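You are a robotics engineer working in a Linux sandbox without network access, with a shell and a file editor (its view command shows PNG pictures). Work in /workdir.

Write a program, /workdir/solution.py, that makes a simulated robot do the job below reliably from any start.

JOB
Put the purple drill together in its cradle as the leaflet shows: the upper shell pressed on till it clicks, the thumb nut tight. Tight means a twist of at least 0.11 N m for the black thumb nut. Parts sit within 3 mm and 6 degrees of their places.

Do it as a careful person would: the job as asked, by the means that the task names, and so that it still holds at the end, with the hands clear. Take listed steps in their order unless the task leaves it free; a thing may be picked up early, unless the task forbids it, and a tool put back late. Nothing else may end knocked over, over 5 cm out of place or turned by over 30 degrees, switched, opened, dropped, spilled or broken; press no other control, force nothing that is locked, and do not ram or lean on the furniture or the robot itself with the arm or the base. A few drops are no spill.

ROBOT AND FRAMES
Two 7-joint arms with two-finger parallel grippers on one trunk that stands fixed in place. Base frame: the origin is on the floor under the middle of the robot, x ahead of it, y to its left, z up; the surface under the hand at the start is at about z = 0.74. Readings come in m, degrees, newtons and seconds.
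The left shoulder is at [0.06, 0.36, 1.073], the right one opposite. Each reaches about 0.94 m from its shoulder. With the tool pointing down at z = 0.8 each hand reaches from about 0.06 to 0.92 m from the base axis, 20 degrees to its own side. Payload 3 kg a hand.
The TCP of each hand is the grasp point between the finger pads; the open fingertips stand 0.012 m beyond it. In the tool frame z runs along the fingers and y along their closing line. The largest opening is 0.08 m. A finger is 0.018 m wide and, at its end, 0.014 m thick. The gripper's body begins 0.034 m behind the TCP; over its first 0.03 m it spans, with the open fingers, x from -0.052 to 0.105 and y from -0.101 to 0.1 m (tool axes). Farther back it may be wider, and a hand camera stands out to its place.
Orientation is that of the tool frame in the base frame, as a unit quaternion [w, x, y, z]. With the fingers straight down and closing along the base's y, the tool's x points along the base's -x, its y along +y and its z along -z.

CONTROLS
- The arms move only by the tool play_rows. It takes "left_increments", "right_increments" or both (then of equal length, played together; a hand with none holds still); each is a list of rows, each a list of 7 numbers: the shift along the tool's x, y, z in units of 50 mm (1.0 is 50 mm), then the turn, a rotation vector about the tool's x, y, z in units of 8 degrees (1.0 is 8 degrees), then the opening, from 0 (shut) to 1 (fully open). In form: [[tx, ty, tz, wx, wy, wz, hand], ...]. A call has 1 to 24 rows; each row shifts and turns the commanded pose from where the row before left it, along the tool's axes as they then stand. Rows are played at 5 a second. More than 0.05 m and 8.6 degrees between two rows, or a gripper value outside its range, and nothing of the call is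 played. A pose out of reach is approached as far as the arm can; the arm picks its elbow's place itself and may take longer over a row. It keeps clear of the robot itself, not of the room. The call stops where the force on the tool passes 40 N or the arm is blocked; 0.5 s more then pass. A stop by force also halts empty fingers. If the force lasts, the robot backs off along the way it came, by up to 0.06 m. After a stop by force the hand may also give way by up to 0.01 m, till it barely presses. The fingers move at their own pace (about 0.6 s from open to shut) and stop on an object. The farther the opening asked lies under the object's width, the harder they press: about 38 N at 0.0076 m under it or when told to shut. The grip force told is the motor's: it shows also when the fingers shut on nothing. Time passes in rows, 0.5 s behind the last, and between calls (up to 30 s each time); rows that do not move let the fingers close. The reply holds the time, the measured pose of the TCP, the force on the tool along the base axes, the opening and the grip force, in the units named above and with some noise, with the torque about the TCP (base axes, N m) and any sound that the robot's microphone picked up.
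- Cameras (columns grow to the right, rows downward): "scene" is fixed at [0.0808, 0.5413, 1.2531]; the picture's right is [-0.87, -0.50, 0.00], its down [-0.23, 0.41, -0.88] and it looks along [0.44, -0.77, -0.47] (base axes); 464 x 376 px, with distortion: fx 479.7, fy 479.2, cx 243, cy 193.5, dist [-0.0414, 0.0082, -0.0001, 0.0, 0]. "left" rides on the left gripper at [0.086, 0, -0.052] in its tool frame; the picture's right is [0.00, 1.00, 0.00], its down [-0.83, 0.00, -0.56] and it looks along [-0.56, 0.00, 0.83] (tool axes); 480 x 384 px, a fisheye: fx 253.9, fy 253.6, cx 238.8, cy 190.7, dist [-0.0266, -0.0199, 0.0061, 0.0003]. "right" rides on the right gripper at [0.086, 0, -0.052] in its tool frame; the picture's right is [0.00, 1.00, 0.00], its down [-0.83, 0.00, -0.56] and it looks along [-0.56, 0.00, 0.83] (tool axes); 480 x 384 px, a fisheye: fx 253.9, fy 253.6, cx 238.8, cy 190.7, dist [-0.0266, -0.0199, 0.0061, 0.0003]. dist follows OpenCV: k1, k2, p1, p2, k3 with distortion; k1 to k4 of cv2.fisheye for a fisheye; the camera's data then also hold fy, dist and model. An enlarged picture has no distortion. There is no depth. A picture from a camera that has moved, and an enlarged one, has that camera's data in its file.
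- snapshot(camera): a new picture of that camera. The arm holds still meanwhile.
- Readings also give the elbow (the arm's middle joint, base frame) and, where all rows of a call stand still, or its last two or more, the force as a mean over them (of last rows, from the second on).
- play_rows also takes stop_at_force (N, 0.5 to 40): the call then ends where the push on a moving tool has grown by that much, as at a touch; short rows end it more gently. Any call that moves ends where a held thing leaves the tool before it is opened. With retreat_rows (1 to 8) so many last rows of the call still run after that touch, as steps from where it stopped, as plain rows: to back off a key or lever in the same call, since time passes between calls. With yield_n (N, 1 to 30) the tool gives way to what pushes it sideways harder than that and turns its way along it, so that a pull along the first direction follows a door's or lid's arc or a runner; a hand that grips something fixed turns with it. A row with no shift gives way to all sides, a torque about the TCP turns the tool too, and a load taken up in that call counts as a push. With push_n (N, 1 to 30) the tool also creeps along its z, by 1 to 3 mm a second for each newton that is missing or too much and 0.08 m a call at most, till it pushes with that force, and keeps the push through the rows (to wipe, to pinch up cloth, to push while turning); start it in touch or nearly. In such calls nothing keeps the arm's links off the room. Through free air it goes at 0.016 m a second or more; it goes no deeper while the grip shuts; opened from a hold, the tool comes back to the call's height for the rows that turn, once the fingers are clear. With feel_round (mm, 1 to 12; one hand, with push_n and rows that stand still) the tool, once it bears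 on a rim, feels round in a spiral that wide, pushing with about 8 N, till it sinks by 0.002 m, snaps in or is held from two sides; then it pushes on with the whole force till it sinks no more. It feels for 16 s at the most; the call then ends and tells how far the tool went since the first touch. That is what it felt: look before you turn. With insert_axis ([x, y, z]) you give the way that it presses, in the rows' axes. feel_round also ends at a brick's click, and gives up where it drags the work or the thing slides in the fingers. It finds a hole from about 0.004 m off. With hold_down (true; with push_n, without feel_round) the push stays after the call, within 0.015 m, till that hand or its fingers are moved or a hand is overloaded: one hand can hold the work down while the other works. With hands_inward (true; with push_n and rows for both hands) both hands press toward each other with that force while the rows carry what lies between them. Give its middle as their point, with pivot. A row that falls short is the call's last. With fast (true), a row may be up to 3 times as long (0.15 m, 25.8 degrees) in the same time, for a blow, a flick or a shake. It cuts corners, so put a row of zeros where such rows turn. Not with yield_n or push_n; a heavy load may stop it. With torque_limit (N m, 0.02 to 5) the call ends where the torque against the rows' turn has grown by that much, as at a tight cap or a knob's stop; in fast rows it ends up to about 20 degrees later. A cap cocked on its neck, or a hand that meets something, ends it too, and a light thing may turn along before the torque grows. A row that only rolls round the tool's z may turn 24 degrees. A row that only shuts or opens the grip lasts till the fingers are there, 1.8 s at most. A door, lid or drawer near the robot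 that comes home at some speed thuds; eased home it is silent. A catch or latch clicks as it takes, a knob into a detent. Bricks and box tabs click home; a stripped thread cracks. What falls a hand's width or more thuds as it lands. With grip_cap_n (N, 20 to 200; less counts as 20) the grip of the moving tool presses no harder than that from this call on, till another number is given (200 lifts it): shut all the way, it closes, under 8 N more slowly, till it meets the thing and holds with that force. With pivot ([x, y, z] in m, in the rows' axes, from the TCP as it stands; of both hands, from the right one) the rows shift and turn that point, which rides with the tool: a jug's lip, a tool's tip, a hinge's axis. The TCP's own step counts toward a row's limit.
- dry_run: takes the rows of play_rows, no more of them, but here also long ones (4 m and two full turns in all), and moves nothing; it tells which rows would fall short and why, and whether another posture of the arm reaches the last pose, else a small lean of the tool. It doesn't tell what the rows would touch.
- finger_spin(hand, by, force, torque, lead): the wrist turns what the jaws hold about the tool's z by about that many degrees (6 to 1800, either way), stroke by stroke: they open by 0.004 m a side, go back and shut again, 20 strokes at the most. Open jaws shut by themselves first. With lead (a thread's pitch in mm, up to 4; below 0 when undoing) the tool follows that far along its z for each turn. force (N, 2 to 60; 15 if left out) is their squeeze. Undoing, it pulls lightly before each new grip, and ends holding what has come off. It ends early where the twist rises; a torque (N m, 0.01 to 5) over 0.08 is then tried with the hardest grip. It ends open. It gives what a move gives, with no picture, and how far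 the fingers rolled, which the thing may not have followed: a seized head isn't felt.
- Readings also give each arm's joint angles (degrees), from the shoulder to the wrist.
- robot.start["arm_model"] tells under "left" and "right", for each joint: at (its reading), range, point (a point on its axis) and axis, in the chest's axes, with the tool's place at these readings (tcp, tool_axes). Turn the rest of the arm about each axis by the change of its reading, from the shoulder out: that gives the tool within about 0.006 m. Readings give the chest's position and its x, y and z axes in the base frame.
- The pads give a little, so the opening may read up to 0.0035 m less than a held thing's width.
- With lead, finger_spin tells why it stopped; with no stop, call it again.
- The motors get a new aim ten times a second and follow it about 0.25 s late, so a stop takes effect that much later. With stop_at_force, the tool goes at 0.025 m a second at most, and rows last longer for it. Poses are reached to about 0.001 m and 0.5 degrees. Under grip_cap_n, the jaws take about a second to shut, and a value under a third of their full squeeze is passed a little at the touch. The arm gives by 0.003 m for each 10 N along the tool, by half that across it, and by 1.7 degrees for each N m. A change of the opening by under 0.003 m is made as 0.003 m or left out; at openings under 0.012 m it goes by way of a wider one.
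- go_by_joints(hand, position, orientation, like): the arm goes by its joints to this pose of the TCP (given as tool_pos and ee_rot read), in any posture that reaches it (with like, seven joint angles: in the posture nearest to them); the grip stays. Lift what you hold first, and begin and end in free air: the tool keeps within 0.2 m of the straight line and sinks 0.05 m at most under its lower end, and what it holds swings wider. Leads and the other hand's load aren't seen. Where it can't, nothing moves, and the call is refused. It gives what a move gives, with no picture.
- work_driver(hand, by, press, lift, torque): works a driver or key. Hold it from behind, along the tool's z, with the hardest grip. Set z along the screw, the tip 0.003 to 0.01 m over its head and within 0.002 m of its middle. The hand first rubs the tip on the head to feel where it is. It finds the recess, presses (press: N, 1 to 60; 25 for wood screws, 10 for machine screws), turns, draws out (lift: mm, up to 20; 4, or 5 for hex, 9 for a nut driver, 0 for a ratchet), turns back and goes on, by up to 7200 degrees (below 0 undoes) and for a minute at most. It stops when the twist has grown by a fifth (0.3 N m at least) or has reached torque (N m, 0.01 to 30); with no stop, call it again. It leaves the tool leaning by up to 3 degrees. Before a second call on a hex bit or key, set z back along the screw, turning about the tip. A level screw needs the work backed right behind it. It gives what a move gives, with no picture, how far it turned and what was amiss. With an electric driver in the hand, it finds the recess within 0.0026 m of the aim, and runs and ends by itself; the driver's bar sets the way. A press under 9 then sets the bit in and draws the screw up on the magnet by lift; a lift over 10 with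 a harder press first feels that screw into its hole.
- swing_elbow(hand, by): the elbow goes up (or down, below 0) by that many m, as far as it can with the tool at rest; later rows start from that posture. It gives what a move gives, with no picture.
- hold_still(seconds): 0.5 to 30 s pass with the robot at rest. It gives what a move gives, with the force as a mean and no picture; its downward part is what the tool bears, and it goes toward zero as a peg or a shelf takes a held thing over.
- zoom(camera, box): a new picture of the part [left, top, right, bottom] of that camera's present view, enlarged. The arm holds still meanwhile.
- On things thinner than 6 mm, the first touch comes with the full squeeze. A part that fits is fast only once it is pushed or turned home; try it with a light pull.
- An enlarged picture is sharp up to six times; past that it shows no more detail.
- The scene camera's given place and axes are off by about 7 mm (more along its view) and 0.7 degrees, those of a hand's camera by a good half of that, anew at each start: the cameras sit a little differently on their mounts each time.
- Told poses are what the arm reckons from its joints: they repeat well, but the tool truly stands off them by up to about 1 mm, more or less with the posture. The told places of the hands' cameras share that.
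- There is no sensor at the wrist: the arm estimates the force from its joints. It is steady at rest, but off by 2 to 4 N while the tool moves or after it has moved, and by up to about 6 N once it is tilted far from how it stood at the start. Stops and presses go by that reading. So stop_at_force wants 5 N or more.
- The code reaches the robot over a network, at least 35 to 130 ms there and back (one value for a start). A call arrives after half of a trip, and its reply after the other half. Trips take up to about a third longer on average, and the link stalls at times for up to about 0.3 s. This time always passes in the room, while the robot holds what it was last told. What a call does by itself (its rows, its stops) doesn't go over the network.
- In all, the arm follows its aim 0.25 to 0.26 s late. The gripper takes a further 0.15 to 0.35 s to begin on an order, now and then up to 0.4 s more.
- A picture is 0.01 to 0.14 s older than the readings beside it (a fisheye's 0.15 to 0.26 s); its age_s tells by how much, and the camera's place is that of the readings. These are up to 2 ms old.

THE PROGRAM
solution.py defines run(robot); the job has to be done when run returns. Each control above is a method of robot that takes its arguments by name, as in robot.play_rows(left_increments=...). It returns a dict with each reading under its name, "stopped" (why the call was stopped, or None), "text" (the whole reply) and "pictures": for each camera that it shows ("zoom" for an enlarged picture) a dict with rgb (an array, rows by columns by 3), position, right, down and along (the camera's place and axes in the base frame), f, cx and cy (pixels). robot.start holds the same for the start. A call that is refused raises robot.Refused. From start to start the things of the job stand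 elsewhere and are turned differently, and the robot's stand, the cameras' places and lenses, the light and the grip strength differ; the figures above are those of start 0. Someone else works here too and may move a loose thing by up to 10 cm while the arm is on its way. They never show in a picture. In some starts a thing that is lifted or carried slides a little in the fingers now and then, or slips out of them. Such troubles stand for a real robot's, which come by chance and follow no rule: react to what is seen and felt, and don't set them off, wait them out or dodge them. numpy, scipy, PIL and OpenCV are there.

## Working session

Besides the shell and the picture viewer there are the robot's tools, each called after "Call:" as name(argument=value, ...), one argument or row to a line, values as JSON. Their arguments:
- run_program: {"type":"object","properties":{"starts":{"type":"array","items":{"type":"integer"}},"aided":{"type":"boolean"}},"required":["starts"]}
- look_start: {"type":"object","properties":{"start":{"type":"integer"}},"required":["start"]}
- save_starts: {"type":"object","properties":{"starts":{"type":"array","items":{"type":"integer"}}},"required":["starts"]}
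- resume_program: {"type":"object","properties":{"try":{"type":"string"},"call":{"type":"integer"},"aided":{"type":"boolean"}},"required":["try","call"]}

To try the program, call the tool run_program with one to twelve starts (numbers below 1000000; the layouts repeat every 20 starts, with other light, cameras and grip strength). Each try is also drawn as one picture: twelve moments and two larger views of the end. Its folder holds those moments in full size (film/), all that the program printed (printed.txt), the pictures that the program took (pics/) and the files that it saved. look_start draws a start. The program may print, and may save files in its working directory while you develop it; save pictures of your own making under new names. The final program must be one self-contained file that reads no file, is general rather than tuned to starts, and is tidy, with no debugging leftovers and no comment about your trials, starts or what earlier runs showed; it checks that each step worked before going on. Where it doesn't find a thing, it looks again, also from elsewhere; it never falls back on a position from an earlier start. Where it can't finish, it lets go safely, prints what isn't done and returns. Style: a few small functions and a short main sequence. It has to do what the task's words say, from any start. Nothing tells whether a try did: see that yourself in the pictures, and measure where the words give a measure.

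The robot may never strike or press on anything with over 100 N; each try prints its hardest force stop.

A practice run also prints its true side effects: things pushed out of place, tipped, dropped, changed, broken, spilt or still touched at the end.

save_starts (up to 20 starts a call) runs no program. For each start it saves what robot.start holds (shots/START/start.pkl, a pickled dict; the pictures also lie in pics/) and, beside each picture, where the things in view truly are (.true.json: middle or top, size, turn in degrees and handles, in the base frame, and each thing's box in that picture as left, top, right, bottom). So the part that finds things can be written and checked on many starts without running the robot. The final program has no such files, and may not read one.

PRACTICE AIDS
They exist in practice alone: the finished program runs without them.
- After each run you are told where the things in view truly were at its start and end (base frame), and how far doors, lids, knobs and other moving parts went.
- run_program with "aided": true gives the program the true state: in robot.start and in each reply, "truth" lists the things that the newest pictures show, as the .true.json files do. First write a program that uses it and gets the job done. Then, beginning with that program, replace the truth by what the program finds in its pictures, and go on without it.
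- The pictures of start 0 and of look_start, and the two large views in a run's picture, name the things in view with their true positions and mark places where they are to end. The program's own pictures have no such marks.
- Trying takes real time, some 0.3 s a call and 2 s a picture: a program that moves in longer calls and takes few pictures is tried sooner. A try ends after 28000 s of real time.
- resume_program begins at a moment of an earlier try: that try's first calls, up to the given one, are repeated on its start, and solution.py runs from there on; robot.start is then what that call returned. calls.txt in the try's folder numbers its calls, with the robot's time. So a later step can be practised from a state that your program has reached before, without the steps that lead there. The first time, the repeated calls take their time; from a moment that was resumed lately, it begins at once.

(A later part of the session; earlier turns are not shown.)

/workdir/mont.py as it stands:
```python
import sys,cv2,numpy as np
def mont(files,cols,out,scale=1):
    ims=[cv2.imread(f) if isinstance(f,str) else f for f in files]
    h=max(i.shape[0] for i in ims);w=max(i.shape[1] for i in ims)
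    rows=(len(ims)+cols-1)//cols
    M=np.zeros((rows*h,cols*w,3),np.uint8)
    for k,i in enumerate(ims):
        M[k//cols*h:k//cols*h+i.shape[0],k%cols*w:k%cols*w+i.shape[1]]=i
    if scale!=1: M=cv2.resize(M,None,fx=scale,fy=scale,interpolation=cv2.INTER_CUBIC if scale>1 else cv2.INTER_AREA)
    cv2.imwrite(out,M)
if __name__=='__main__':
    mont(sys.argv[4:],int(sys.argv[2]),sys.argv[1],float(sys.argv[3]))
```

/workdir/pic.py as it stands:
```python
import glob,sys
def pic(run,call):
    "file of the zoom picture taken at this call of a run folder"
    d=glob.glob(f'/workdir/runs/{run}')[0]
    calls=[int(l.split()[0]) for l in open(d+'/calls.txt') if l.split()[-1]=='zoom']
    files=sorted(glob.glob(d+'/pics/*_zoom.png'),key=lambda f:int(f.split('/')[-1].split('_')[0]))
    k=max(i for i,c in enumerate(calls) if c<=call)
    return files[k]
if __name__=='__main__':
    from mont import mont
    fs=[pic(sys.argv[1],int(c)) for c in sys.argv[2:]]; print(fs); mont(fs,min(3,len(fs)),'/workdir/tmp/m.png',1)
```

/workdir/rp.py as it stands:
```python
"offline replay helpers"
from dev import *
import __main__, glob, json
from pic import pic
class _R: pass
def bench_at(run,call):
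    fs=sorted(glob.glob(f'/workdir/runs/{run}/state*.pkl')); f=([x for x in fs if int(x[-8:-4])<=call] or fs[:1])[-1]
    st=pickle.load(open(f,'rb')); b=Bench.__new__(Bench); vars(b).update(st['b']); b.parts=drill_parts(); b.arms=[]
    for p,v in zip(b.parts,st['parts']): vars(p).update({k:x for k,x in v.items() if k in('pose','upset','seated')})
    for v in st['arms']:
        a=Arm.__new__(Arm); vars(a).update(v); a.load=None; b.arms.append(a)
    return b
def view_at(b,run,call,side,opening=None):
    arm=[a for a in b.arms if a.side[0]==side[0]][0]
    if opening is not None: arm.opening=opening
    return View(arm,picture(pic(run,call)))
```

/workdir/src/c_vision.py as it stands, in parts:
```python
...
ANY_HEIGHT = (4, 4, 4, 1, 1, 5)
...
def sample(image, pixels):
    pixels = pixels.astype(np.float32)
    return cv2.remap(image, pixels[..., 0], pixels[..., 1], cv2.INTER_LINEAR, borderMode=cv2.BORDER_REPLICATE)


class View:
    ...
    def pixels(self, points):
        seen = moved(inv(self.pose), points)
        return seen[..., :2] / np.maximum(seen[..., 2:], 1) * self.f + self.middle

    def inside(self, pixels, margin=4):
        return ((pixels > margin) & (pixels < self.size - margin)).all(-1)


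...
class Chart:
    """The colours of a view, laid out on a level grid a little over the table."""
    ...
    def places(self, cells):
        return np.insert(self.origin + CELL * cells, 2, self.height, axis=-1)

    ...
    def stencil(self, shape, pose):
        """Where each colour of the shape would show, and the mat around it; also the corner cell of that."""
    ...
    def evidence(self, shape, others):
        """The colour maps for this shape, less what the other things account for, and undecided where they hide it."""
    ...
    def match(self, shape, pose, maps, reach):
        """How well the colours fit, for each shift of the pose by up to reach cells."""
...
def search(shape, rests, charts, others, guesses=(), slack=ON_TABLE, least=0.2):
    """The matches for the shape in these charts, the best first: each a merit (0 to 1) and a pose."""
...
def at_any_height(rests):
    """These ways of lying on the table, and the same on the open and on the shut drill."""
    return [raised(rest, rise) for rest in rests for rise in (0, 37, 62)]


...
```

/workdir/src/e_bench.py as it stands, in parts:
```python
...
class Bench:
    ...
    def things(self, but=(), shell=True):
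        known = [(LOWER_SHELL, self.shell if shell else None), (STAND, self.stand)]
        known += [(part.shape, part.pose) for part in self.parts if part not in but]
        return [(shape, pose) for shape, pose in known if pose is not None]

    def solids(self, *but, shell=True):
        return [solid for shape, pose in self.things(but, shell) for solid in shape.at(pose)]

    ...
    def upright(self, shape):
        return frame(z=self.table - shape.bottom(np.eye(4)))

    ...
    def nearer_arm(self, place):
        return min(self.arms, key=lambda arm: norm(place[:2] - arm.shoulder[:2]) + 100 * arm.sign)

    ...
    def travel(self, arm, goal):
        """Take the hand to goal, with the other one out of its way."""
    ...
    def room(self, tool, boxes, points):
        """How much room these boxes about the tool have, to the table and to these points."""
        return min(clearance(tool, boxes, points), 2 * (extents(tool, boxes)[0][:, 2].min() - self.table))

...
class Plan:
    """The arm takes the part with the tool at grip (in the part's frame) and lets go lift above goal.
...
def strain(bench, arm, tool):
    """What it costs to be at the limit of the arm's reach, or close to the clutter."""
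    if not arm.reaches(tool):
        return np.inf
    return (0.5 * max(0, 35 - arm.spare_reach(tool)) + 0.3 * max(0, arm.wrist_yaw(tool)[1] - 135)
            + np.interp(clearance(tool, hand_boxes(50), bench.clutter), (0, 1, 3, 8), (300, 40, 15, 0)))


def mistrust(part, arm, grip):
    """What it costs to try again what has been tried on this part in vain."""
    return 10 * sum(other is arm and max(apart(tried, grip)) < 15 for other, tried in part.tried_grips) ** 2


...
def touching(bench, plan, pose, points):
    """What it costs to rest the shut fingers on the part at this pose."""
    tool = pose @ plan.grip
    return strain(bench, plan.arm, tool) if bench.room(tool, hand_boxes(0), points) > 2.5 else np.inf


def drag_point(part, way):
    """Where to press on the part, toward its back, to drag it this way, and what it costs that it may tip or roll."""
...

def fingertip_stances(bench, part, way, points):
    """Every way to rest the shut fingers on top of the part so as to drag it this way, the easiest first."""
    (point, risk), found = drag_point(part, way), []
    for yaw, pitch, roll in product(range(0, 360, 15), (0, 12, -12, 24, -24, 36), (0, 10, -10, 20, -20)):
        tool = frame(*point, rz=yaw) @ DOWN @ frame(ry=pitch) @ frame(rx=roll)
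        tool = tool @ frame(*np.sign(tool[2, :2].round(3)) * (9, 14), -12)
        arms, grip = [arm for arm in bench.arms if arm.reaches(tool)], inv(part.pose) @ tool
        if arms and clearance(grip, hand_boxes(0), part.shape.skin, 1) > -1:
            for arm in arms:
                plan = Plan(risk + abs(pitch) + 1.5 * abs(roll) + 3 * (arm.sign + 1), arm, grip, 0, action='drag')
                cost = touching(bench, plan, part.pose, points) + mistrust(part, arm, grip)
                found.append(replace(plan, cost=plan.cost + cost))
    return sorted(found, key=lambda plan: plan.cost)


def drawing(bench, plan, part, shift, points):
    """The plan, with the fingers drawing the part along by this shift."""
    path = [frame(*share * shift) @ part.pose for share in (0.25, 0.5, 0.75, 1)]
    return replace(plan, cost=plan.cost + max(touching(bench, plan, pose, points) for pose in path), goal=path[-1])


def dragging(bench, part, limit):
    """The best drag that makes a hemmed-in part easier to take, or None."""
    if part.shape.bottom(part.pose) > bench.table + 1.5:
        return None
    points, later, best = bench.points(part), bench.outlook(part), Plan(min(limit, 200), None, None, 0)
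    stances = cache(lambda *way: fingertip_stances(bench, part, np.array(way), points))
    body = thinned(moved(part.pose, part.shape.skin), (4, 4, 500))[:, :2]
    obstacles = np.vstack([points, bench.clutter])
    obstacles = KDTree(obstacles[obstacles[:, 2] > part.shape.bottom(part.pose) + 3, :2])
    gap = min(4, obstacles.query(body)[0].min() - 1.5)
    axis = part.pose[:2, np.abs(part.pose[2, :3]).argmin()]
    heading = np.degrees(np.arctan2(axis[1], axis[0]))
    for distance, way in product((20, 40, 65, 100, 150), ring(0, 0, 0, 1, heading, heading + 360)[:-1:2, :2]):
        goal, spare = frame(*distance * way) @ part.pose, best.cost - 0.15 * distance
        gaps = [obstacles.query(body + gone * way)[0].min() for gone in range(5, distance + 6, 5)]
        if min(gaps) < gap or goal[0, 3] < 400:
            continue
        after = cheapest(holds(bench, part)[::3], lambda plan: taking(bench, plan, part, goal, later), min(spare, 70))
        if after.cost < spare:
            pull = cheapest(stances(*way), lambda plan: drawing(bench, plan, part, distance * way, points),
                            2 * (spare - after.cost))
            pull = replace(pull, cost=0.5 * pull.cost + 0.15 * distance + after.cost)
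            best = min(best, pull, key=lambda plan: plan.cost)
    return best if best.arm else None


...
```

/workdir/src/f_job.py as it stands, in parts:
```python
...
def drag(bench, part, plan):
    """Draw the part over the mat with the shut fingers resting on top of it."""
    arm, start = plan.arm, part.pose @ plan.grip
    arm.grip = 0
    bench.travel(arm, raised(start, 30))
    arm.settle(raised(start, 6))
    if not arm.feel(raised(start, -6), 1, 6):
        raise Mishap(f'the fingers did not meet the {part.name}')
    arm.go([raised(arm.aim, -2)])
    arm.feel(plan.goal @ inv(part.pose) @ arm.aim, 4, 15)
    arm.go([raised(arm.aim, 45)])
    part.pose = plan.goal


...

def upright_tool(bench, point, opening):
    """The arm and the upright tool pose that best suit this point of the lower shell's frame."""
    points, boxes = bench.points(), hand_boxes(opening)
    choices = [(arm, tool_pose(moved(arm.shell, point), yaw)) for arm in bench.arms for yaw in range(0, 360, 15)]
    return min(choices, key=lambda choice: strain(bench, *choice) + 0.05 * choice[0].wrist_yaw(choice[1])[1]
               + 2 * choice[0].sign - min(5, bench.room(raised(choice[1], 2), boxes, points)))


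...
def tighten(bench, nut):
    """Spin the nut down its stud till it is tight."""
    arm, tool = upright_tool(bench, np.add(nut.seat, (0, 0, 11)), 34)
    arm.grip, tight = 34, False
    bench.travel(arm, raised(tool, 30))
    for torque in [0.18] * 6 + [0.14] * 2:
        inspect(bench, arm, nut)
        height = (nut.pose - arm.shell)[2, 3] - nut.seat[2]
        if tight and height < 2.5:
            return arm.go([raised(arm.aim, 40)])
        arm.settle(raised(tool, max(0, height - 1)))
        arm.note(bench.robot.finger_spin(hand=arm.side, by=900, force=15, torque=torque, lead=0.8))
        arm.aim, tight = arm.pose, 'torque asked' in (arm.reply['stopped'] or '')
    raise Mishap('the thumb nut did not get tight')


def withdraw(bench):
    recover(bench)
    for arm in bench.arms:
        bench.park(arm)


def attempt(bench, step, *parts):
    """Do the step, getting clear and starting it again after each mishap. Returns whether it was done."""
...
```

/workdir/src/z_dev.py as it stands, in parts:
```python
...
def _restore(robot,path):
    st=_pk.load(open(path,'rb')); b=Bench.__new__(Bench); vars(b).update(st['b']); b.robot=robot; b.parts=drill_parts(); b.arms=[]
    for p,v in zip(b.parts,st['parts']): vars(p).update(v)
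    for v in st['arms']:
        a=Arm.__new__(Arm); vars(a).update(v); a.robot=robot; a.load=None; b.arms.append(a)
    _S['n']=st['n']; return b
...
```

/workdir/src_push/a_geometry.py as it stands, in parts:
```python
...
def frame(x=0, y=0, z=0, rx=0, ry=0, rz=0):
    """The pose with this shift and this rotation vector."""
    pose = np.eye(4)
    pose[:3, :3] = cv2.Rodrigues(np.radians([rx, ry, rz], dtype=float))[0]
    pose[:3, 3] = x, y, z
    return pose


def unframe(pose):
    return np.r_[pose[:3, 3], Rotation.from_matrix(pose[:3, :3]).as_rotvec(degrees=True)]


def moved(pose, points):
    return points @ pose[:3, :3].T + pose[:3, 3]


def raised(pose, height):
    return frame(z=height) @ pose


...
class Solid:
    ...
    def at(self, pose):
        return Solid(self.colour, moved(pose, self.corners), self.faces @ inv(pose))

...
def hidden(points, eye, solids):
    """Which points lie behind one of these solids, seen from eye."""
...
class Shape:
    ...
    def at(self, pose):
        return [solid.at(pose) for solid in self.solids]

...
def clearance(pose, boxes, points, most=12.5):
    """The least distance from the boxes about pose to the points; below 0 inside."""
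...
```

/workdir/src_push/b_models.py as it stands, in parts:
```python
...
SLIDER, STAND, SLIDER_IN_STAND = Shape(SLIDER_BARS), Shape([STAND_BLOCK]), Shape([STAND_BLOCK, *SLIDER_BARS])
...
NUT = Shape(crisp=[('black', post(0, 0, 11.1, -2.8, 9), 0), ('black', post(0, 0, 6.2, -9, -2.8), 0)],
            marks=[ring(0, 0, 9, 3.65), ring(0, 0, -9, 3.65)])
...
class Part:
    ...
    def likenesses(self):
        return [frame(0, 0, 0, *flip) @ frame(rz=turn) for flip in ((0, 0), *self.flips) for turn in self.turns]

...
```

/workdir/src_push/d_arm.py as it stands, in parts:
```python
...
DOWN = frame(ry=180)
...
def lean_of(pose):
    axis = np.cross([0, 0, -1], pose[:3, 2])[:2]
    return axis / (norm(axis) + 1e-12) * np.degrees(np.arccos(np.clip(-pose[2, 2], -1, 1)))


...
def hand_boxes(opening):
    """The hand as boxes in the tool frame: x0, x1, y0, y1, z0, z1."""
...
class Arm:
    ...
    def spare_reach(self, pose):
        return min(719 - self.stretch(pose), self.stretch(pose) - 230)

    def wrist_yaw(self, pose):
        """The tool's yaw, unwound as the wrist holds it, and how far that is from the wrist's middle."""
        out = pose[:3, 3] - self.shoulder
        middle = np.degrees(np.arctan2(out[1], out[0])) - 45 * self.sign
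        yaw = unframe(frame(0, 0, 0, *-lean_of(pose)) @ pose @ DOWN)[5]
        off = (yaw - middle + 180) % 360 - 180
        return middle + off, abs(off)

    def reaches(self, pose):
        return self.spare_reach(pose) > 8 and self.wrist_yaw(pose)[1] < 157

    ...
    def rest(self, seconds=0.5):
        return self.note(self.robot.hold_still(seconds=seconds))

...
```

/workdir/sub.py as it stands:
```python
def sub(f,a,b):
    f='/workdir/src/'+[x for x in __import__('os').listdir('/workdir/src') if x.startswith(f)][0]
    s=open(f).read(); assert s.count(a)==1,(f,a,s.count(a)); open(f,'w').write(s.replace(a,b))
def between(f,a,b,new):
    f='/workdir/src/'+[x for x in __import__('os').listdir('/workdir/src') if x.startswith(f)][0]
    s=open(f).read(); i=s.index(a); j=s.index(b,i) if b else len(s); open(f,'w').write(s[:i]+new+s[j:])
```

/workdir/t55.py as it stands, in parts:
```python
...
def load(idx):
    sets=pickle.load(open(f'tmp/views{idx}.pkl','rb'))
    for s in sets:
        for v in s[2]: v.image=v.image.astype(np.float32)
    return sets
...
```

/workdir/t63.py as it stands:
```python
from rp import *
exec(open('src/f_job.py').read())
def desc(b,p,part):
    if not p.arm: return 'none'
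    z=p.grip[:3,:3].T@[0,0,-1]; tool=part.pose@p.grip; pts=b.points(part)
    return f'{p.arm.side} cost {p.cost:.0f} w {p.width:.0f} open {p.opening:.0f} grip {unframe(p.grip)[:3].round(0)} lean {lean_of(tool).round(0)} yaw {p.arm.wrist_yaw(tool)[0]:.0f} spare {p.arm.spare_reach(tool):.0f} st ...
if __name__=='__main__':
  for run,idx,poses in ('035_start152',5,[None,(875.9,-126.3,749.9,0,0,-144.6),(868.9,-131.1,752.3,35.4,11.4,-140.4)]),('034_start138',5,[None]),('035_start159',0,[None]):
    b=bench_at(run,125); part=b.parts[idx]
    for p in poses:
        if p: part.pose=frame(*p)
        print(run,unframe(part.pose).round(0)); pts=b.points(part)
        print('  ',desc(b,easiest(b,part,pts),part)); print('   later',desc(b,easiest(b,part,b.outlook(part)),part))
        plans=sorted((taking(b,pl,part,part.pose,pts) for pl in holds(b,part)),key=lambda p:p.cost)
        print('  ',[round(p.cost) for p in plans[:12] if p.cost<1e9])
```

```bash
cd /workdir && python - <<'EOF'
from sub import *
between('e','def fingertip_stances','def drawing','''def fingertips_on(point):
    """Every pose of the shut fingers with their lowest spot on this point, and how far it leans."""
    for yaw, pitch, roll in product(range(0, 360, 15), (0, 12, -12, 24, -24, 36), (0, 10, -10, 20, -20)):
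        tool = frame(*point, rz=yaw) @ DOWN @ frame(ry=pitch) @ frame(rx=roll)
        yield tool @ frame(*np.sign(tool[2, :2].round(3)) * (9, 14), -12), abs(pitch) + 1.5 * abs(roll)


def drag_stances(bench, part, way, points):
    """Every way to rest the shut fingers on top of the part so as to drag it this way, the easiest first."""
    (point, risk), found = drag_point(part, way), []
    for tool, lean in fingertips_on(point):
        arms, grip = [arm for arm in bench.arms if arm.reaches(tool)], inv(part.pose) @ tool
        if arms and clearance(grip, hand_boxes(0), part.shape.skin, 1) > -1:
            for arm in arms:
                plan = Plan(risk + lean + 3 * (arm.sign + 1), arm, grip, 0, action='drag')
                cost = touching(bench, plan, part.pose, points) + mistrust(part, arm, grip)
                found.append(replace(plan, cost=plan.cost + cost))
    return sorted(found, key=lambda plan: plan.cost)


''')
sub('e','fingertip_stances(bench, part, np.array','drag_stances(bench, part, np.array')
between('f','def upright_tool','    arm.grip = 0\n    bench.travel(arm, raised(tool, 25))','''def handiest(bench, point, opening, most_lean):
    """The arm and the tool pose that best bring the fingertips to this point of the lower shell's frame."""
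    points, boxes = bench.points(), hand_boxes(opening)

    def cost(arm, tool, lean):
        return (strain(bench, arm, tool) + 0.05 * arm.wrist_yaw(tool)[1] + 2 * arm.sign + 0.7 * lean
                - 3 * min(5, bench.room(raised(tool, 2), boxes, points)))

    choices = [(arm, tool, lean) for arm in bench.arms for tool, lean in fingertips_on(moved(arm.shell, point))
               if lean <= most_lean]
    return min(choices, key=lambda choice: cost(*choice))[:2]


def press(bench, point, force):
    """Press down with the shut fingers on this point of the lower shell's frame. Returns the arm that did it."""
    arm, tool = handiest(bench, np.array(point), 0, 40)
''')
sub('f',"upright_tool(bench, np.add(nut.seat, (0, 0, 11)), 34)","handiest(bench, np.add(nut.seat, (0, 0, -1)), 34, 0)")
EOF
cat > t70.py <<'EOF'
from t63 import *
import glob
for run in ('037_start172','037_start160','037_start179','037_start167'):
    b=bench_at(run,125)
    def show(name,arm,tool,op,t):
        print(f'  {name:18s}',arm.side,'lean',lean_of(tool).round(0),'yaw',round(arm.wrist_yaw(tool)[0]),'spare',round(arm.spare_reach(tool)),'room',round(b.room(raised(tool,2),hand_boxes(op),b.points()),1),'strain',round(strain(b,arm,tool),1),f'{time.time()-t:.1f}s')
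    print(run,unframe(b.shell).round(0))
    for part in b.parts:
        part.pose=b.shell@frame(*part.seat)
        if part.name=='thumb nut':
            t=time.time(); show('nut',*handiest(b,np.add(part.seat,(0,0,-1)),34,0),34,t)
        elif part.name=='upper shell':
            for p in ((-5, 15, 22), (-18, -30, 22), (-10, 62, 28)):
                t=time.time(); show(str(p),*handiest(b,np.array(p),0,40),0,t)
        else:
            part.pose=raised(part.pose,4)@frame(ry=4)
            points = moved(inv(b.shell) @ part.pose, part.shape.skin)
            t=time.time(); show(part.name,*handiest(b,points[points[:, 2] > points[:, 2].max() - 2].mean(0),0,40),0,t)
            part.pose=b.shell@frame(*part.seat)
EOF
OMP_NUM_THREADS=1 python t70.py
```

```text
037_start172 [771.  -3. 780.   0.   0. -90.]
  gearbox            right lean [  6. -23.] yaw 15 spare 22 room 1.8 strain 6.4 0.7s
  motor              left lean [-12. -21.] yaw -30 spare 29 room 1.2 strain 3.1 0.8s
  trigger switch     right lean [  6. -10.] yaw 30 spare 26 room 1.2 strain 4.5 1.2s
  direction slider   right lean [ 17. -17.] yaw 45 spare 40 room 1.8 strain 0.0 1.0s
  speed board        right lean [ 0. -0.] yaw 75 spare 28 room 1.1 strain 3.3 1.6s
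  work light         right lean [ 0. -0.] yaw 75 spare 92 room 1.4 strain 0.0 1.6s
  contact block      right lean [ 0. -0.] yaw 75 spare 71 room 1.2 strain 0.0 1.6s
  (-5, 15, 22)       right lean [23. -6.] yaw 75 spare 38 room 3.0 strain 0.0 1.4s
  (-18, -30, 22)     right lean [ 0. -0.] yaw 75 spare 27 room 3.0 strain 4.1 1.3s
  (-10, 62, 28)      left lean [-12. -21.] yaw -30 spare 24 room 3.4 strain 5.3 0.9s
  bit holder         right lean [0. 0.] yaw 105 spare 58 room -0.7 strain 0.0 0.9s
  nut                right lean [ 0. -0.] yaw 75 spare 55 room 5.9 strain 0.0 0.2s
037_start160 [ 621. -153.  779.    0.   -0.  -89.]
  gearbox            right lean [ 0. -0.] yaw 60 spare 147 room 1.4 strain 0.0 0.8s
  motor              right lean [ 0. -0.] yaw 75 spare 127 room 0.9 strain 0.0 0.9s
  trigger switch     right lean [ 0. -0.] yaw 75 spare 191 room 1.1 strain 0.0 1.2s
  direction slider   right lean [ 0. -0.] yaw 60 spare 171 room 1.5 strain 0.0 1.2s
  speed board        right lean [ 0. -0.] yaw 75 spare 230 room 1.2 strain 0.0 1.2s
  work light         right lean [ 0. -0.] yaw 60 spare 199 room 1.4 strain 0.0 1.0s
  contact block      right lean [ 0. -0.] yaw 75 spare 214 room 1.2 strain 0.0 1.0s
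  (-5, 15, 22)       right lean [ 0. -0.] yaw 60 spare 191 room 3.0 strain 0.0 1.3s
  (-18, -30, 22)     right lean [ 0. -0.] yaw 75 spare 228 room 3.0 strain 0.0 1.3s
  (-10, 62, 28)      right lean [ 0. -0.] yaw 60 spare 146 room 3.0 strain 0.0 1.1s
  bit holder         right lean [0. 0.] yaw 105 spare 225 room -0.7 strain 0.0 1.2s
  nut                right lean [ 0. -0.] yaw 75 spare 227 room 5.9 strain 0.0 0.2s
037_start179 [721.  -3. 779.   0.   0. -90.]
  gearbox            right lean [  3. -12.] yaw 15 spare 33 room 1.8 strain 0.8 1.1s
  motor              left lean [-10.  -6.] yaw -60 spare 34 room 1.6 strain 0.3 1.2s
  trigger switch     right lean [ 0. -0.] yaw 90 spare 38 room 1.3 strain 0.0 1.1s
  direction slider   right lean [12. -3.] yaw 75 spare 43 room 2.0 strain 0.0 1.2s
  speed board        right lean [ 0. -0.] yaw 75 spare 72 room 1.1 strain 0.0 1.1s
  work light         right lean [ 0. -0.] yaw 75 spare 137 room 1.4 strain 0.0 1.1s
  contact block      right lean [ 0. -0.] yaw 90 spare 114 room 1.3 strain 0.0 1.1s
  (-5, 15, 22)       right lean [ 0. -0.] yaw 75 spare 38 room 3.0 strain 0.0 1.4s
  (-18, -30, 22)     right lean [ 0. -0.] yaw 75 spare 71 room 3.0 strain 0.0 1.5s
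  (-10, 62, 28)      left lean [ -6. -10.] yaw -30 spare 35 room 3.5 strain 0.1 1.0s
  bit holder         right lean [0. 0.] yaw 105 spare 101 room -0.6 strain 0.0 0.8s
  nut                right lean [ 0. -0.] yaw 75 spare 97 room 5.9 strain 0.0 0.2s
037_start167 [620.  98. 778.   0.   0. -90.]
  gearbox            right lean [ 0. -0.] yaw 75 spare 38 room 1.3 strain 0.0 1.0s
  motor              left lean [-0. -0.] yaw -75 spare 136 room 1.0 strain 0.0 1.1s
  trigger switch     right lean [ 0. -0.] yaw 90 spare 67 room 1.3 strain 0.0 1.0s
  direction slider   right lean [ 0. -0.] yaw 75 spare 53 room 1.5 strain 0.0 0.9s
  speed board        right lean [ 0. -0.] yaw 90 spare 93 room 1.1 strain 0.0 1.1s
  work light         right lean [ 0. -0.] yaw 90 spare 160 room 1.4 strain 0.0 1.1s
  contact block      right lean [ 0. -0.] yaw 90 spare 130 room 1.3 strain 0.0 1.0s
  (-5, 15, 22)       right lean [ 0. -0.] yaw 90 spare 67 room 3.0 strain 0.0 1.4s
  (-18, -30, 22)     right lean [ 0. -0.] yaw 90 spare 92 room 3.0 strain 0.0 1.4s
  (-10, 62, 28)      right lean [ 0. -0.] yaw 90 spare 27 room 3.2 strain 3.9 1.3s
  bit holder         right lean [0. 0.] yaw 105 spare 113 room -0.7 strain 0.0 1.1s
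  nut                right lean [ 0. -0.] yaw 90 spare 109 room 5.9 strain 0.0 0.2s
```

```bash
cd /workdir && cat > tmp/rest.py <<'EOF'

def _resume(robot):
    import glob
    S=robot.start['clock']
    path=_PATHS[min(_PATHS,key=lambda t:abs(t-S))]
    b=_restore(robot,path)
    for a in b.arms: a.rest(); a.aim=a.pose
    *inner, shell, holder, nut = b.parts
    steps=[(place,p) for p in inner+[shell] if not p.seated]+[(press_shut,shell),(place,holder),(place,nut),(tighten,nut)]
    for s in steps:
        if not attempt(b,*s): print('Not done',s); break
    withdraw(b)
EOF
t1=$(awk '$1==595{print $2}' runs/037_start172/calls.txt); t2=$(awk '$1==495{print $2}' runs/037_start167/calls.txt); echo "_PATHS={$t1:'/workdir/runs/037_start172/state0595.pkl',$t2:'/workdir/runs/037_start167/state0495.pkl'}" >> tmp/rest.py; tail -1 tmp/rest.py; ./mk tmp/rest.py
```

```text
_PATHS={914.7:'/workdir/runs/037_start172/state0595.pkl',715.8:'/workdir/runs/037_start167/state0495.pkl'}
```

Call:
resume_program(
  try="037_start172",
  call=595,
)

```text
start 172: the program ran to its end; ended at 1272 s after 151 calls; force stops 0; side effects: none; picture: runs/038_start172/film.png
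truly, at the start (base frame, m): drill motor middle [0.745, -0.158, 0.758], turned 87.0 degrees; drill gearbox middle [0.889, -0.326, 0.762], turned 7.0 degrees; trigger switch middle [0.697, -0.321, 0.752], turned -38.0 degrees; speed control board middle [0.587, -0.175, 0.751], turned -161.0 degrees; contact block middle [0.509, -0.236, 0.751], turned 153.0 degrees; work light middle [0.865, -0.134, 0.75], turned -144.0 degrees; direction slider middle [0.565, -0.086, 0.769], turned -64.0 degrees; bit holder middle [0.857, -0.419, 0.746], turned -180.0 degrees; upper drill shell middle [0.733, 0.167, 0.755], turned -82.0 degrees; black thumb nut middle [0.64, -0.015, 0.749], turned -159.0 degrees; slider stand middle [0.565, -0.086, 0.752], turned -64.0 degrees; battery cell middle [0.688, 0.393, 0.766], turned 90.0 degrees; lower drill shell middle [0.771, -0.003, 0.79], turned -90.0 degrees; battery cell middle [0.742, 0.393, 0.766], turned 90.0 degrees; battery cell middle [0.688, 0.447, 0.766], turned 90.0 degrees; cell stand middle [0.715, 0.42, 0.748], turned -90.0 degrees
truly, at the end (base frame, m): drill motor middle [0.84, 0.021, 0.779], turned -90.0 degrees; drill gearbox middle [0.84, -0.081, 0.779], turned -91.0 degrees; trigger switch middle [0.785, -0.012, 0.779], turned -90.0 degrees; speed control board middle [0.738, 0.016, 0.779], turned 90.0 degrees; contact block middle [0.682, 0.01, 0.779], turned -90.0 degrees; work light middle [0.692, -0.039, 0.779], turned -90.0 degrees; direction slider middle [0.81, -0.004, 0.779], turned -90.0 degrees; bit holder middle [0.692, 0.021, 0.806], turned -90.0 degrees; upper drill shell middle [0.771, -0.003, 0.794], turned -90.0 degrees; black thumb nut middle [0.693, 0.044, 0.822], turned -77.0 degrees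; battery cell middle [0.688, 0.447, 0.766], turned 90.0 degrees; battery cell middle [0.688, 0.393, 0.766], turned 90.0 degrees
```

Call:
resume_program(
  try="037_start167",
  call=495,
)

```text
start 167: the program ran to its end; ended at 1228 s after 233 calls; force stops 0; side effects: none; picture: runs/039_start167/film.png
truly, at the start (base frame, m): drill motor middle [0.656, -0.071, 0.758], turned 132.0 degrees; drill gearbox middle [0.739, -0.27, 0.762], turned -90.0 degrees; trigger switch middle [0.661, -0.209, 0.752], turned -4.0 degrees; speed control board middle [0.658, 0.22, 0.751], turned -105.0 degrees; contact block middle [0.631, -0.344, 0.751], turned -44.0 degrees; work light middle [0.761, -0.107, 0.75], turned 69.0 degrees; direction slider middle [0.522, -0.02, 0.769], turned -89.0 degrees; bit holder middle [0.364, -0.055, 0.746], turned -65.0 degrees; upper drill shell middle [0.479, 0.319, 0.755], turned -173.0 degrees; black thumb nut middle [0.453, -0.156, 0.749], turned 25.0 degrees; lower drill shell middle [0.62, 0.097, 0.79], turned -90.0 degrees; slider stand middle [0.522, -0.02, 0.752], turned -89.0 degrees; purple drill leaflet middle [0.895, 0.063, 0.873], turned -90.0 degrees
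truly, at the end (base frame, m): drill motor middle [0.69, 0.122, 0.779], turned -90.0 degrees; drill gearbox middle [0.69, 0.02, 0.779], turned -90.0 degrees; trigger switch middle [0.635, 0.088, 0.779], turned -90.0 degrees; speed control board middle [0.589, 0.116, 0.779], turned 90.0 degrees; contact block middle [0.532, 0.11, 0.779], turned -90.0 degrees; work light middle [0.542, 0.062, 0.779], turned -90.0 degrees; direction slider middle [0.66, 0.096, 0.779], turned 90.0 degrees; bit holder middle [0.542, 0.121, 0.806], turned -90.0 degrees; upper drill shell middle [0.62, 0.098, 0.794], turned -90.0 degrees; black thumb nut middle [0.542, 0.144, 0.822], turned -64.0 degrees; battery cell middle [0.538, 0.493, 0.766], turned 90.0 degrees; battery cell middle [0.538, 0.547, 0.766], turned 90.0 degrees; battery cell middle [0.592, 0.493, 0.766], turned 90.0 degrees; cell stand middle [0.565, 0.52, 0.748], turned -90.0 degrees; battery cell middle [0.592, 0.547, 0.766], turned 90.0 degrees; battery cover middle [0.705, 0.52, 0.776], turned -90.0 degrees
Mishap: the left arm was stopped: stopped in row 3 (left hand): the held thing left the tool; the commanded pose is now the measured one
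```

```bash
cd /workdir && ./sm 038 | cut -c1-600; ./sm 039 | cut -c1-600; grep -h "stop_at_force': 3\|inspect.*upper\|finger_spin" runs/038_start172/log.txt runs/039_start167/log.txt | cut -c1-220; cp -r src src_bak10
cat > t71.py <<'EOF'
"every locate view of the upright parts: does a search without a guess find it?"
from rp import *
import re,sys
bad=tot=0
for d in sorted(glob.glob('runs/03[457]_*'))[int(sys.argv[1])::2]:
    run=d[5:]; L=open(d+'/log.txt').read().split('\n')
    for i,l in enumerate(L):
        m=re.match(r'\s*#(\d+) search (\w+) ',l); n=re.match(r'\s*spot (.*?) \[(.*?)\]',L[i+1]) if m else None
        if not n or 'locate' not in L[i-1]: continue
        c=int(m[1]); b=bench_at(run,c); part=[p for p in b.parts if p.name==n[1]][0]; true=frame(*map(float,n[2].split()))
        side=b.nearer_arm(true[:3,3]).side
        v=view_at(b,run,c,side,80); ch=Chart(v,b.table); shape=part.shape
        rests=at_any_height([b.upright(shape)])
        M=search(shape,rests,[ch],b.solids(part),slack=ANY_HEIGHT,least=0.12)
        def ok(p): return any(abs(unframe(inv(true)@p@s)[5])<3 and norm((true-p)[:2,3])<6 for s in part.likenesses()) or shape is NUT and norm((true-p)[:2,3])<6
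        k=[j for j,(mm,p) in enumerate(M) if ok(p)]
        tot+=1
        if not k or k[0]>0:
            bad+=1; print(run,c,part.name,'rank',k[:1],[(round(float(mm),2),unframe(inv(true)@p)[[0,1,2,5]].round().tolist()) for mm,p in M[:3]],flush=True)
print(bad,tot)
EOF
(OMP_NUM_THREADS=1 timeout 550 python t71.py 0 > tmp/a.txt 2>&1 & OMP_NUM_THREADS=1 timeout 550 python t71.py 1 > tmp/b.txt 2>&1; wait); cat tmp/a.txt tmp/b.txt | cut -c1-200
```

```text
== 038_start172 #649 touch | END 746 892s
== 039_start167 #527 the left arm was stopped: the held thing left the tool | FOUND upper shell tilt 0 upset False | #590 hold10 SLID [-0.2 -0.   1.1  0.2 -3.9 -0.6] upper shell shift 3.96 | END 728 661s
    #605 play_rows {'stop_at_force': 30} STOP: the force on the tool changed by as much as was asked; the commanded p F [-1.3, -2.0, 2.9] pos [0.787, 0.0058, 0.8169] op 0.0 ['heard: snap']
  #608 inspect1 upper shell [ 0.2  0.3  0.6 -0.4 -0.8 -0.4] 0.64  
  #725 finger_spin {'hand': 'right', 'by': 900, 'force': 15, 'torque': 0.18, 'lead': 0.8} STOP: None F [1.0, -0.4, 0.9] pos [0.6934, 0.0436, 0.8355] op 0.035 []
  #730 finger_spin {'hand': 'right', 'by': 900, 'force': 15, 'torque': 0.18, 'lead': 0.8} STOP: None F [0.7, -1.0, 1.6] pos [0.693, 0.0442, 0.8324] op 0.0347 []
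  #734 finger_spin {'hand': 'right', 'by': 900, 'force': 15, 'torque': 0.18, 'lead': 0.8} STOP: the twist at the wrist rose to the torque asked for F [0.5, -0.9, -0.8] pos [0.6934, 0.0438, 0.8328] op 0.0341 []
    #609 inspect11 upper shell [ 0.2 -0.3  1.3 -0.1  0.  -0.2] 0.85  
    #617 play_rows {'stop_at_force': 30} STOP: the force on the tool changed by as much as was asked; the commanded p F [0.1, -1.0, 4.1] pos [0.6364, 0.103, 0.8132] op 0.0 ['heard: snap']
  #620 inspect12 upper shell [-0.2  0.5  0.2  0.  -0.2 -0.2] 0.81  
  #708 finger_spin {'hand': 'right', 'by': 900, 'force': 15, 'torque': 0.18, 'lead': 0.8} STOP: None F [0.8, -0.6, -1.0] pos [0.5422, 0.1439, 0.8353] op 0.0351 []
  #712 finger_spin {'hand': 'right', 'by': 900, 'force': 15, 'torque': 0.18, 'lead': 0.8} STOP: None F [0.6, 0.9, 0.0] pos [0.5419, 0.1444, 0.8323] op 0.0355 []
  #716 finger_spin {'hand': 'right', 'by': 900, 'force': 15, 'torque': 0.18, 'lead': 0.8} STOP: the twist at the wrist rose to the torque asked for F [1.7, 2.0, 1.0] pos [0.5416, 0.1438, 0.8315] op 0.0345 []
035_start141 589 thumb nut rank [] []
035_start157 207 trigger switch rank [] []
2 214
0 215
```

```bash
cd /workdir && cat tmp/drop.py tmp/drop2.py tmp/drop3.py; python - <<'EOF'
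from pic import pic
from mont import mont
mont([pic('035_start141',589),pic('035_start157',207)],2,'tmp/m.png',1)
EOF
grep -n "#589 search" -A2 runs/035_start141/log.txt; grep -n "#207 search" -A2 runs/035_start157/log.txt
```

```text
def _resume(robot):
    b=Bench(robot); b.explore()
    rng=np.random.default_rng(int(abs(b.shell[1,3])*100))
    mode=int(rng.integers(2))
    for i in (3,9,2,4,5,6,8,1,0):
        part=b.parts[i]
        try:
            locate(b,part); plan=choose(b,part,False); arm=plan.arm
            take(b,part,plan)
            mode=(mode+1)%2
            if mode==0 and i>1:
                spot=moved(b.shell,np.r_[rng.uniform(-60,50),rng.uniform(-100,100),0]); spot[2]=b.table+85-part.shape.bottom(np.eye(4))
                b.travel(arm,frame(*spot)@frame(*-plan.goal[:3,3])@plan.goal@inv(arm.held))
            else:
                b.travel(arm,raised(plan.goal,70)@inv(arm.held))
                if i<2: arm.go([arm.aim@frame(rx=28)])
                elif i not in(3,9): arm.go([arm.aim@frame(ry=rng.uniform(45,60))])
            at=arm.pose@arm.held; _log('NOTE drop',part.name,mode,_p(at))
            arm.set_grip(80); arm.rest(); arm.load=None
            arm.go([raised(arm.aim,40)])
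        except (Mishap,Trouble) as e:
            _log('NOTE',e); arm.load=None; arm.aim=arm.pose; arm.set_grip(80); arm.move(raised(arm.aim,60)); at=arm.pose
        part.pose=frame(*at[:2,3])@b.upright(part.shape)
        try: _collect(b,part,arm)
        except (Mishap,Trouble) as e: _log('NOTE',e)
        part.pose=None; part.seated=True

_put=put_in; _done=set()
def put_in(b,part,plan):
    i=b.parts.index(part); arm=plan.arm
    key=int(round(b.shell[0,3]/50))+int(round(b.shell[1,3]/50))
    sel=_S.setdefault('sel',[(2,5,9),(3,4,8),(0,6,9),(1,3,5)][int(abs(b.parts[7].pose[0,3]+b.parts[7].pose[1,3])/7)%4])
    if i not in sel or i in _done: return _put(b,part,plan)
    _done.add(i); rng=np.random.default_rng(i)
    p=setting_aside(b,plan,part)
    b.travel(arm,raised(p.goal,60)@inv(arm.held))
    arm.go([arm.aim@(frame(rx=25) if i<2 else frame(ry=58))])
    if i==0: arm.go([raised(arm.aim,50)@frame(rx=30)])
    _log('NOTE drop',part.name)
    arm.set_grip(80); arm.rest(); arm.set_grip(0); arm.rest()
    raise Mishap('test drop')

_lower=lower; _done=set()
def lower(b,part,plan):
    i=b.parts.index(part); arm=plan.arm
    k=_S.setdefault('key',int(b.shell[0,3]+b.shell[1,3]+b.parts[9].pose[0,3]))
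    sel=[(0,2,5,8),(1,3,6,9),(0,4,7,9),(1,2,4,6)][k%4]
    if i not in sel or i in _done: return _lower(b,part,plan)
    _done.add(i); rng=np.random.default_rng(i+k)
    a=rng.uniform(0,6.28); r=rng.uniform(15,50)
    goal=frame(r*np.cos(a),r*np.sin(a),15+(20 if i==7 else 0))@arm.aim@frame(rz=rng.uniform(-25,25))
    b.glide(arm,arm.drawn_in(goal))
    _log('NOTE drop',part.name)
    arm.set_grip(80); arm.rest(); arm.set_grip(0); arm.rest()
    raise Mishap('test drop')
263:    #589 search NUT [(0.25, array([ 551.2, -373.8, -160. ])), (0.25, array([ 551.2, -373.8,   20. ]))]
264-    spot thumb nut [ 551.2 -373.8  748.6   -0.    -0.  -160. ] 
265-  plan right cost 1 pitch 0 roll 0 w 22 open 34 lift 0 seat goal [591.4  93.  821.3  -0.1   0.1 120.4]
74:    #207 search TRIGGER [(0.22, array([ 657.6, -442.2, -148.2]))]
75-    spot trigger switch [ 657.6 -442.2  751.4    0.    -0.  -148.2] 
76-  plan right cost 5 pitch 0 roll 0 w 32 open 44 lift 1 seat goal [684.5 -47.9 778.4  -0.    0.1 -90.2]
```

View /workdir/tmp/m.png

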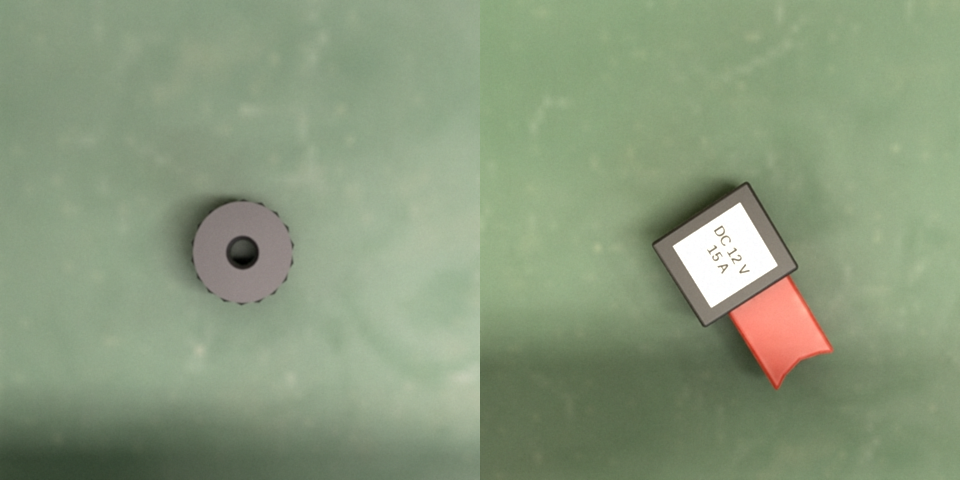

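```bash
cd /workdir && cat > t72.py <<'EOF'
"colour match at the true pose in the survey views and the locate views; also collects the pixels"
from rp import *
import re,sys
out=[]
for d in sorted(glob.glob('runs/03[3457]_*'))[int(sys.argv[1])::2]:
    run=d[5:]; L=open(d+'/log.txt').read().split('\n')
    calls=[int(l.split()[0]) for l in open(d+'/calls.txt') if l.split()[-1]=='zoom']
    b=bench_at(run,0); 
    for a in b.arms: a.mat=None
    jobs=[(c,'left' if k<2 else 'right',None,None) for k,c in enumerate(calls[:8])]
    for i,l in enumerate(L):
        m=re.match(r'\s*#(\d+) search (\w+) ',l); n=re.match(r'\s*spot (.*?) \[(.*?)\]',L[i+1]) if m else None
        if n and 'locate' in L[i-1]: jobs.append((int(m[1]),None,n[1],frame(*map(float,n[2].split()))))
    for c,side,name,pose in jobs:
        if name:
            b=bench_at(run,c); part=[p for p in b.parts if p.name==name][0]; part.pose=pose; side=b.nearer_arm(pose[:3,3]).side
        v=view_at(b,run,c,side,80); ch=Chart(v,b.table)
        img=sample(v.image,v.pixels(ch.places(np.dstack(np.indices(ch.size)[::-1]))))
        for part in b.parts:
            if name and part.name!=name or part.pose is None: continue
            if not v.inside(v.pixels(moved(part.pose,part.shape.corners)),10).all() or hidden(part.pose[None,:3,3],ch.eye,v.fingers)[0]: continue
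            shape=SLIDER_IN_STAND if part.shape is SLIDER else part.shape
            others=[s for sh,p in b.things([part]) if not(sh is STAND and part.shape is SLIDER) for s in sh.at(p)]
            maps=ch.evidence(shape,others); m=ch.match(shape,part.pose,maps,2); k=np.unravel_index(m.argmax(),m.shape)
            masks,corner=ch.stencil(shape,part.pose); pix={}
            for col,mask in masks.items():
                ys,xs=np.nonzero(mask); ys=np.clip(ys+corner[1]+k[0]-2,0,img.shape[0]-1); xs=np.clip(xs+corner[0]+k[1]-2,0,img.shape[1]-1)
                pix[col]=(img[ys,xs],maps[col][ys,xs].mean())
            out.append(dict(run=run,call=c,close=bool(name),part=part.name,m=float(m.max()),pix=pix,mat=v.mat))
pickle.dump(out,open(f'tmp/col{sys.argv[1]}.pkl','wb'))
EOF
(OMP_NUM_THREADS=1 timeout 560 python t72.py 0 > tmp/a.txt 2>&1 & OMP_NUM_THREADS=1 timeout 560 python t72.py 1 > tmp/b.txt 2>&1; wait); cat tmp/a.txt tmp/b.txt | tail
cat > t73.py <<'EOF'
import pickle,numpy as np
D=pickle.load(open('tmp/col0.pkl','rb'))+pickle.load(open('tmp/col1.pkl','rb'))
for part in dict.fromkeys(d['part'] for d in D):
    S=[d for d in D if d['part']==part]
    best={}
    for d in S:
        if not d['close']: best[d['run']]=max(best.get(d['run'],0),d['m'])
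    print(f'{part:17s} survey best',np.round(sorted(best.values())[:5],2),'med',np.median(list(best.values())).round(2),'| close',np.round(sorted(d['m'] for d in S if d['close'])[:5],2),'med',np.median([d['m'] for d in S if d['close']]).round(2))
for d in sorted(D,key=lambda d:d['m'])[:25]:
    s=''
    for c,(p,v) in d['pix'].items():
        l=np.median(np.log(p+8),0)-d['mat']; s+=f' {c} {v:.2f} ({l[0]-l[1]:.2f},{l[2]-l[1]:.2f};{l.mean():.2f})'
    print(d['run'],d['call'],d['close'],d['part'],round(d['m'],2),s)
EOF
python t73.py
```

```text
upper shell       survey best [0.55 0.57 0.58 0.59 0.62] med 0.67 | close [0.61 0.61 0.64 0.64 0.64] med 0.69
motor             survey best [0.55 0.59 0.59 0.61 0.62] med 0.69 | close [0.61 0.62 0.62 0.62 0.63] med 0.72
trigger switch    survey best [0.67 0.68 0.68 0.69 0.69] med 0.75 | close [0.3  0.53 0.62 0.63 0.67] med 0.8
direction slider  survey best [0.58 0.63 0.64 0.65 0.66] med 0.72 | close [0.56 0.59 0.72 0.74 0.74] med 0.78
speed board       survey best [0.55 0.59 0.59 0.6  0.6 ] med 0.74 | close [0.49 0.49 0.5  0.5  0.51] med 0.58
thumb nut         survey best [0.66 0.69 0.69 0.69 0.71] med 0.81 | close [0.35 0.36 0.67 0.68 0.69] med 0.79
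gearbox           survey best [0.6  0.61 0.65 0.65 0.66] med 0.71 | close [0.61 0.62 0.62 0.63 0.64] med 0.73
work light        survey best [0.7  0.71 0.71 0.73 0.73] med 0.81 | close [0.65 0.67 0.68 0.69 0.69] med 0.81
contact block     survey best [0.58 0.67 0.68 0.7  0.7 ] med 0.76 | close [0.61 0.62 0.63 0.65 0.65] med 0.79
bit holder        survey best [0.37 0.47 0.54 0.64 0.67] med 0.79 | close [0.54 0.63 0.63 0.67 0.68] med 0.75
035_start154 35 False bit holder 0.19  orange 0.16 (0.22,0.06;0.33) mat 0.23 (0.08,0.06;0.10)
035_start157 207 True trigger switch 0.3  black 0.10 (0.22,0.25;0.36) grey 0.76 (0.17,0.35;1.11) red 0.61 (0.72,0.22;0.68) mat 0.14 (0.06,0.10;0.33)
033_start104 703 True thumb nut 0.35  black 0.21 (0.21,0.17;0.25) mat 0.55 (0.05,0.06;0.36)
035_start141 589 True thumb nut 0.36  black 0.20 (0.19,0.17;0.29) mat 0.64 (0.04,0.06;0.36)
034_start139 39 False thumb nut 0.37  black 0.29 (0.16,0.17;0.13) mat 0.49 (0.05,0.08;0.20)
034_start120 31 False bit holder 0.37  orange 0.38 (0.31,-0.02;0.28) mat 0.37 (0.09,0.04;0.01)
037_start167 39 False speed board 0.39  green 0.91 (-0.23,-0.16;-1.08) grey 0.29 (0.12,0.08;-0.43) mat 0.29 (-0.01,-0.05;-0.66)
035_start159 39 False thumb nut 0.4  black 0.31 (0.16,0.17;0.13) mat 0.51 (0.05,0.08;0.17)
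034_start120 43 False contact block 0.4  blue 0.48 (0.08,0.33;0.43) yellow 0.37 (0.14,0.02;-0.15) mat 0.34 (0.07,0.06;0.09)
033_start117 35 False trigger switch 0.4  black 0.31 (0.10,0.06;-0.52) grey 0.95 (0.13,0.21;0.34) red 0.16 (0.32,0.12;0.18) mat 0.51 (0.04,0.04;-0.00)
037_start179 39 False thumb nut 0.42  black 0.34 (0.17,0.17;0.17) mat 0.54 (0.05,0.06;0.22)
034_start127 39 False speed board 0.43  green 0.80 (-0.28,-0.20;-0.96) grey 0.34 (0.04,0.00;-0.49) mat 0.38 (-0.03,-0.07;-0.58)
033_start101 39 False direction slider 0.43  red 0.24 (0.82,-0.11;-0.50) wood 0.44 (0.28,-0.16;0.16) mat 0.70 (0.02,0.00;-0.08)
033_start119 39 False thumb nut 0.46  black 0.35 (0.16,0.16;0.15) mat 0.62 (0.04,0.06;0.19)
035_start149 43 False speed board 0.46  green 0.31 (-0.03,-0.03;-0.50) grey 0.30 (0.11,0.18;0.15) mat 0.85 (0.03,0.03;-0.04)
033_start117 35 False bit holder 0.47  orange 0.46 (0.22,-0.14;0.12) mat 0.48 (0.06,0.02;-0.06)
037_start161 39 False direction slider 0.47  red 0.25 (0.82,-0.08;-0.42) wood 0.50 (0.33,-0.16;0.11) mat 0.73 (0.04,0.03;-0.02)
035_start148 39 False thumb nut 0.47  black 0.36 (0.17,0.17;0.08) mat 0.63 (0.04,0.06;0.15)
037_start160 31 False bit holder 0.47  orange 0.54 (0.32,-0.06;0.29) mat 0.40 (0.08,0.04;-0.01)
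033_start108 39 False thumb nut 0.49  black 0.36 (0.17,0.17;0.12) mat 0.67 (0.04,0.05;0.17)
035_start141 39 False direction slider 0.49  red 0.32 (0.57,-0.16;-0.27) wood 0.47 (0.30,-0.14;0.11) mat 0.76 (0.00,0.01;0.05)
034_start136 407 True speed board 0.49  green 0.39 (-0.03,-0.02;-0.09) grey 0.34 (0.02,0.00;-0.11) mat 0.84 (0.00,-0.00;-0.08)
034_start138 389 True speed board 0.49  green 0.40 (-0.01,-0.12;-0.74) grey 0.44 (0.05,0.03;-0.07) mat 0.61 (0.01,-0.04;-0.51)
034_start130 35 False motor 0.49  black 0.31 (0.10,-0.02;-1.04) steel 0.84 (0.21,0.07;-0.28) yellow 0.72 (0.27,-0.61;-0.84) mat 0.27 (-0.03,-0.10;-0.82)
034_start135 402 True speed board 0.5  green 0.30 (0.06,0.05;-0.23) grey 0.36 (0.10,0.12;0.25) mat 0.84 (0.01,0.01;-0.12)
```

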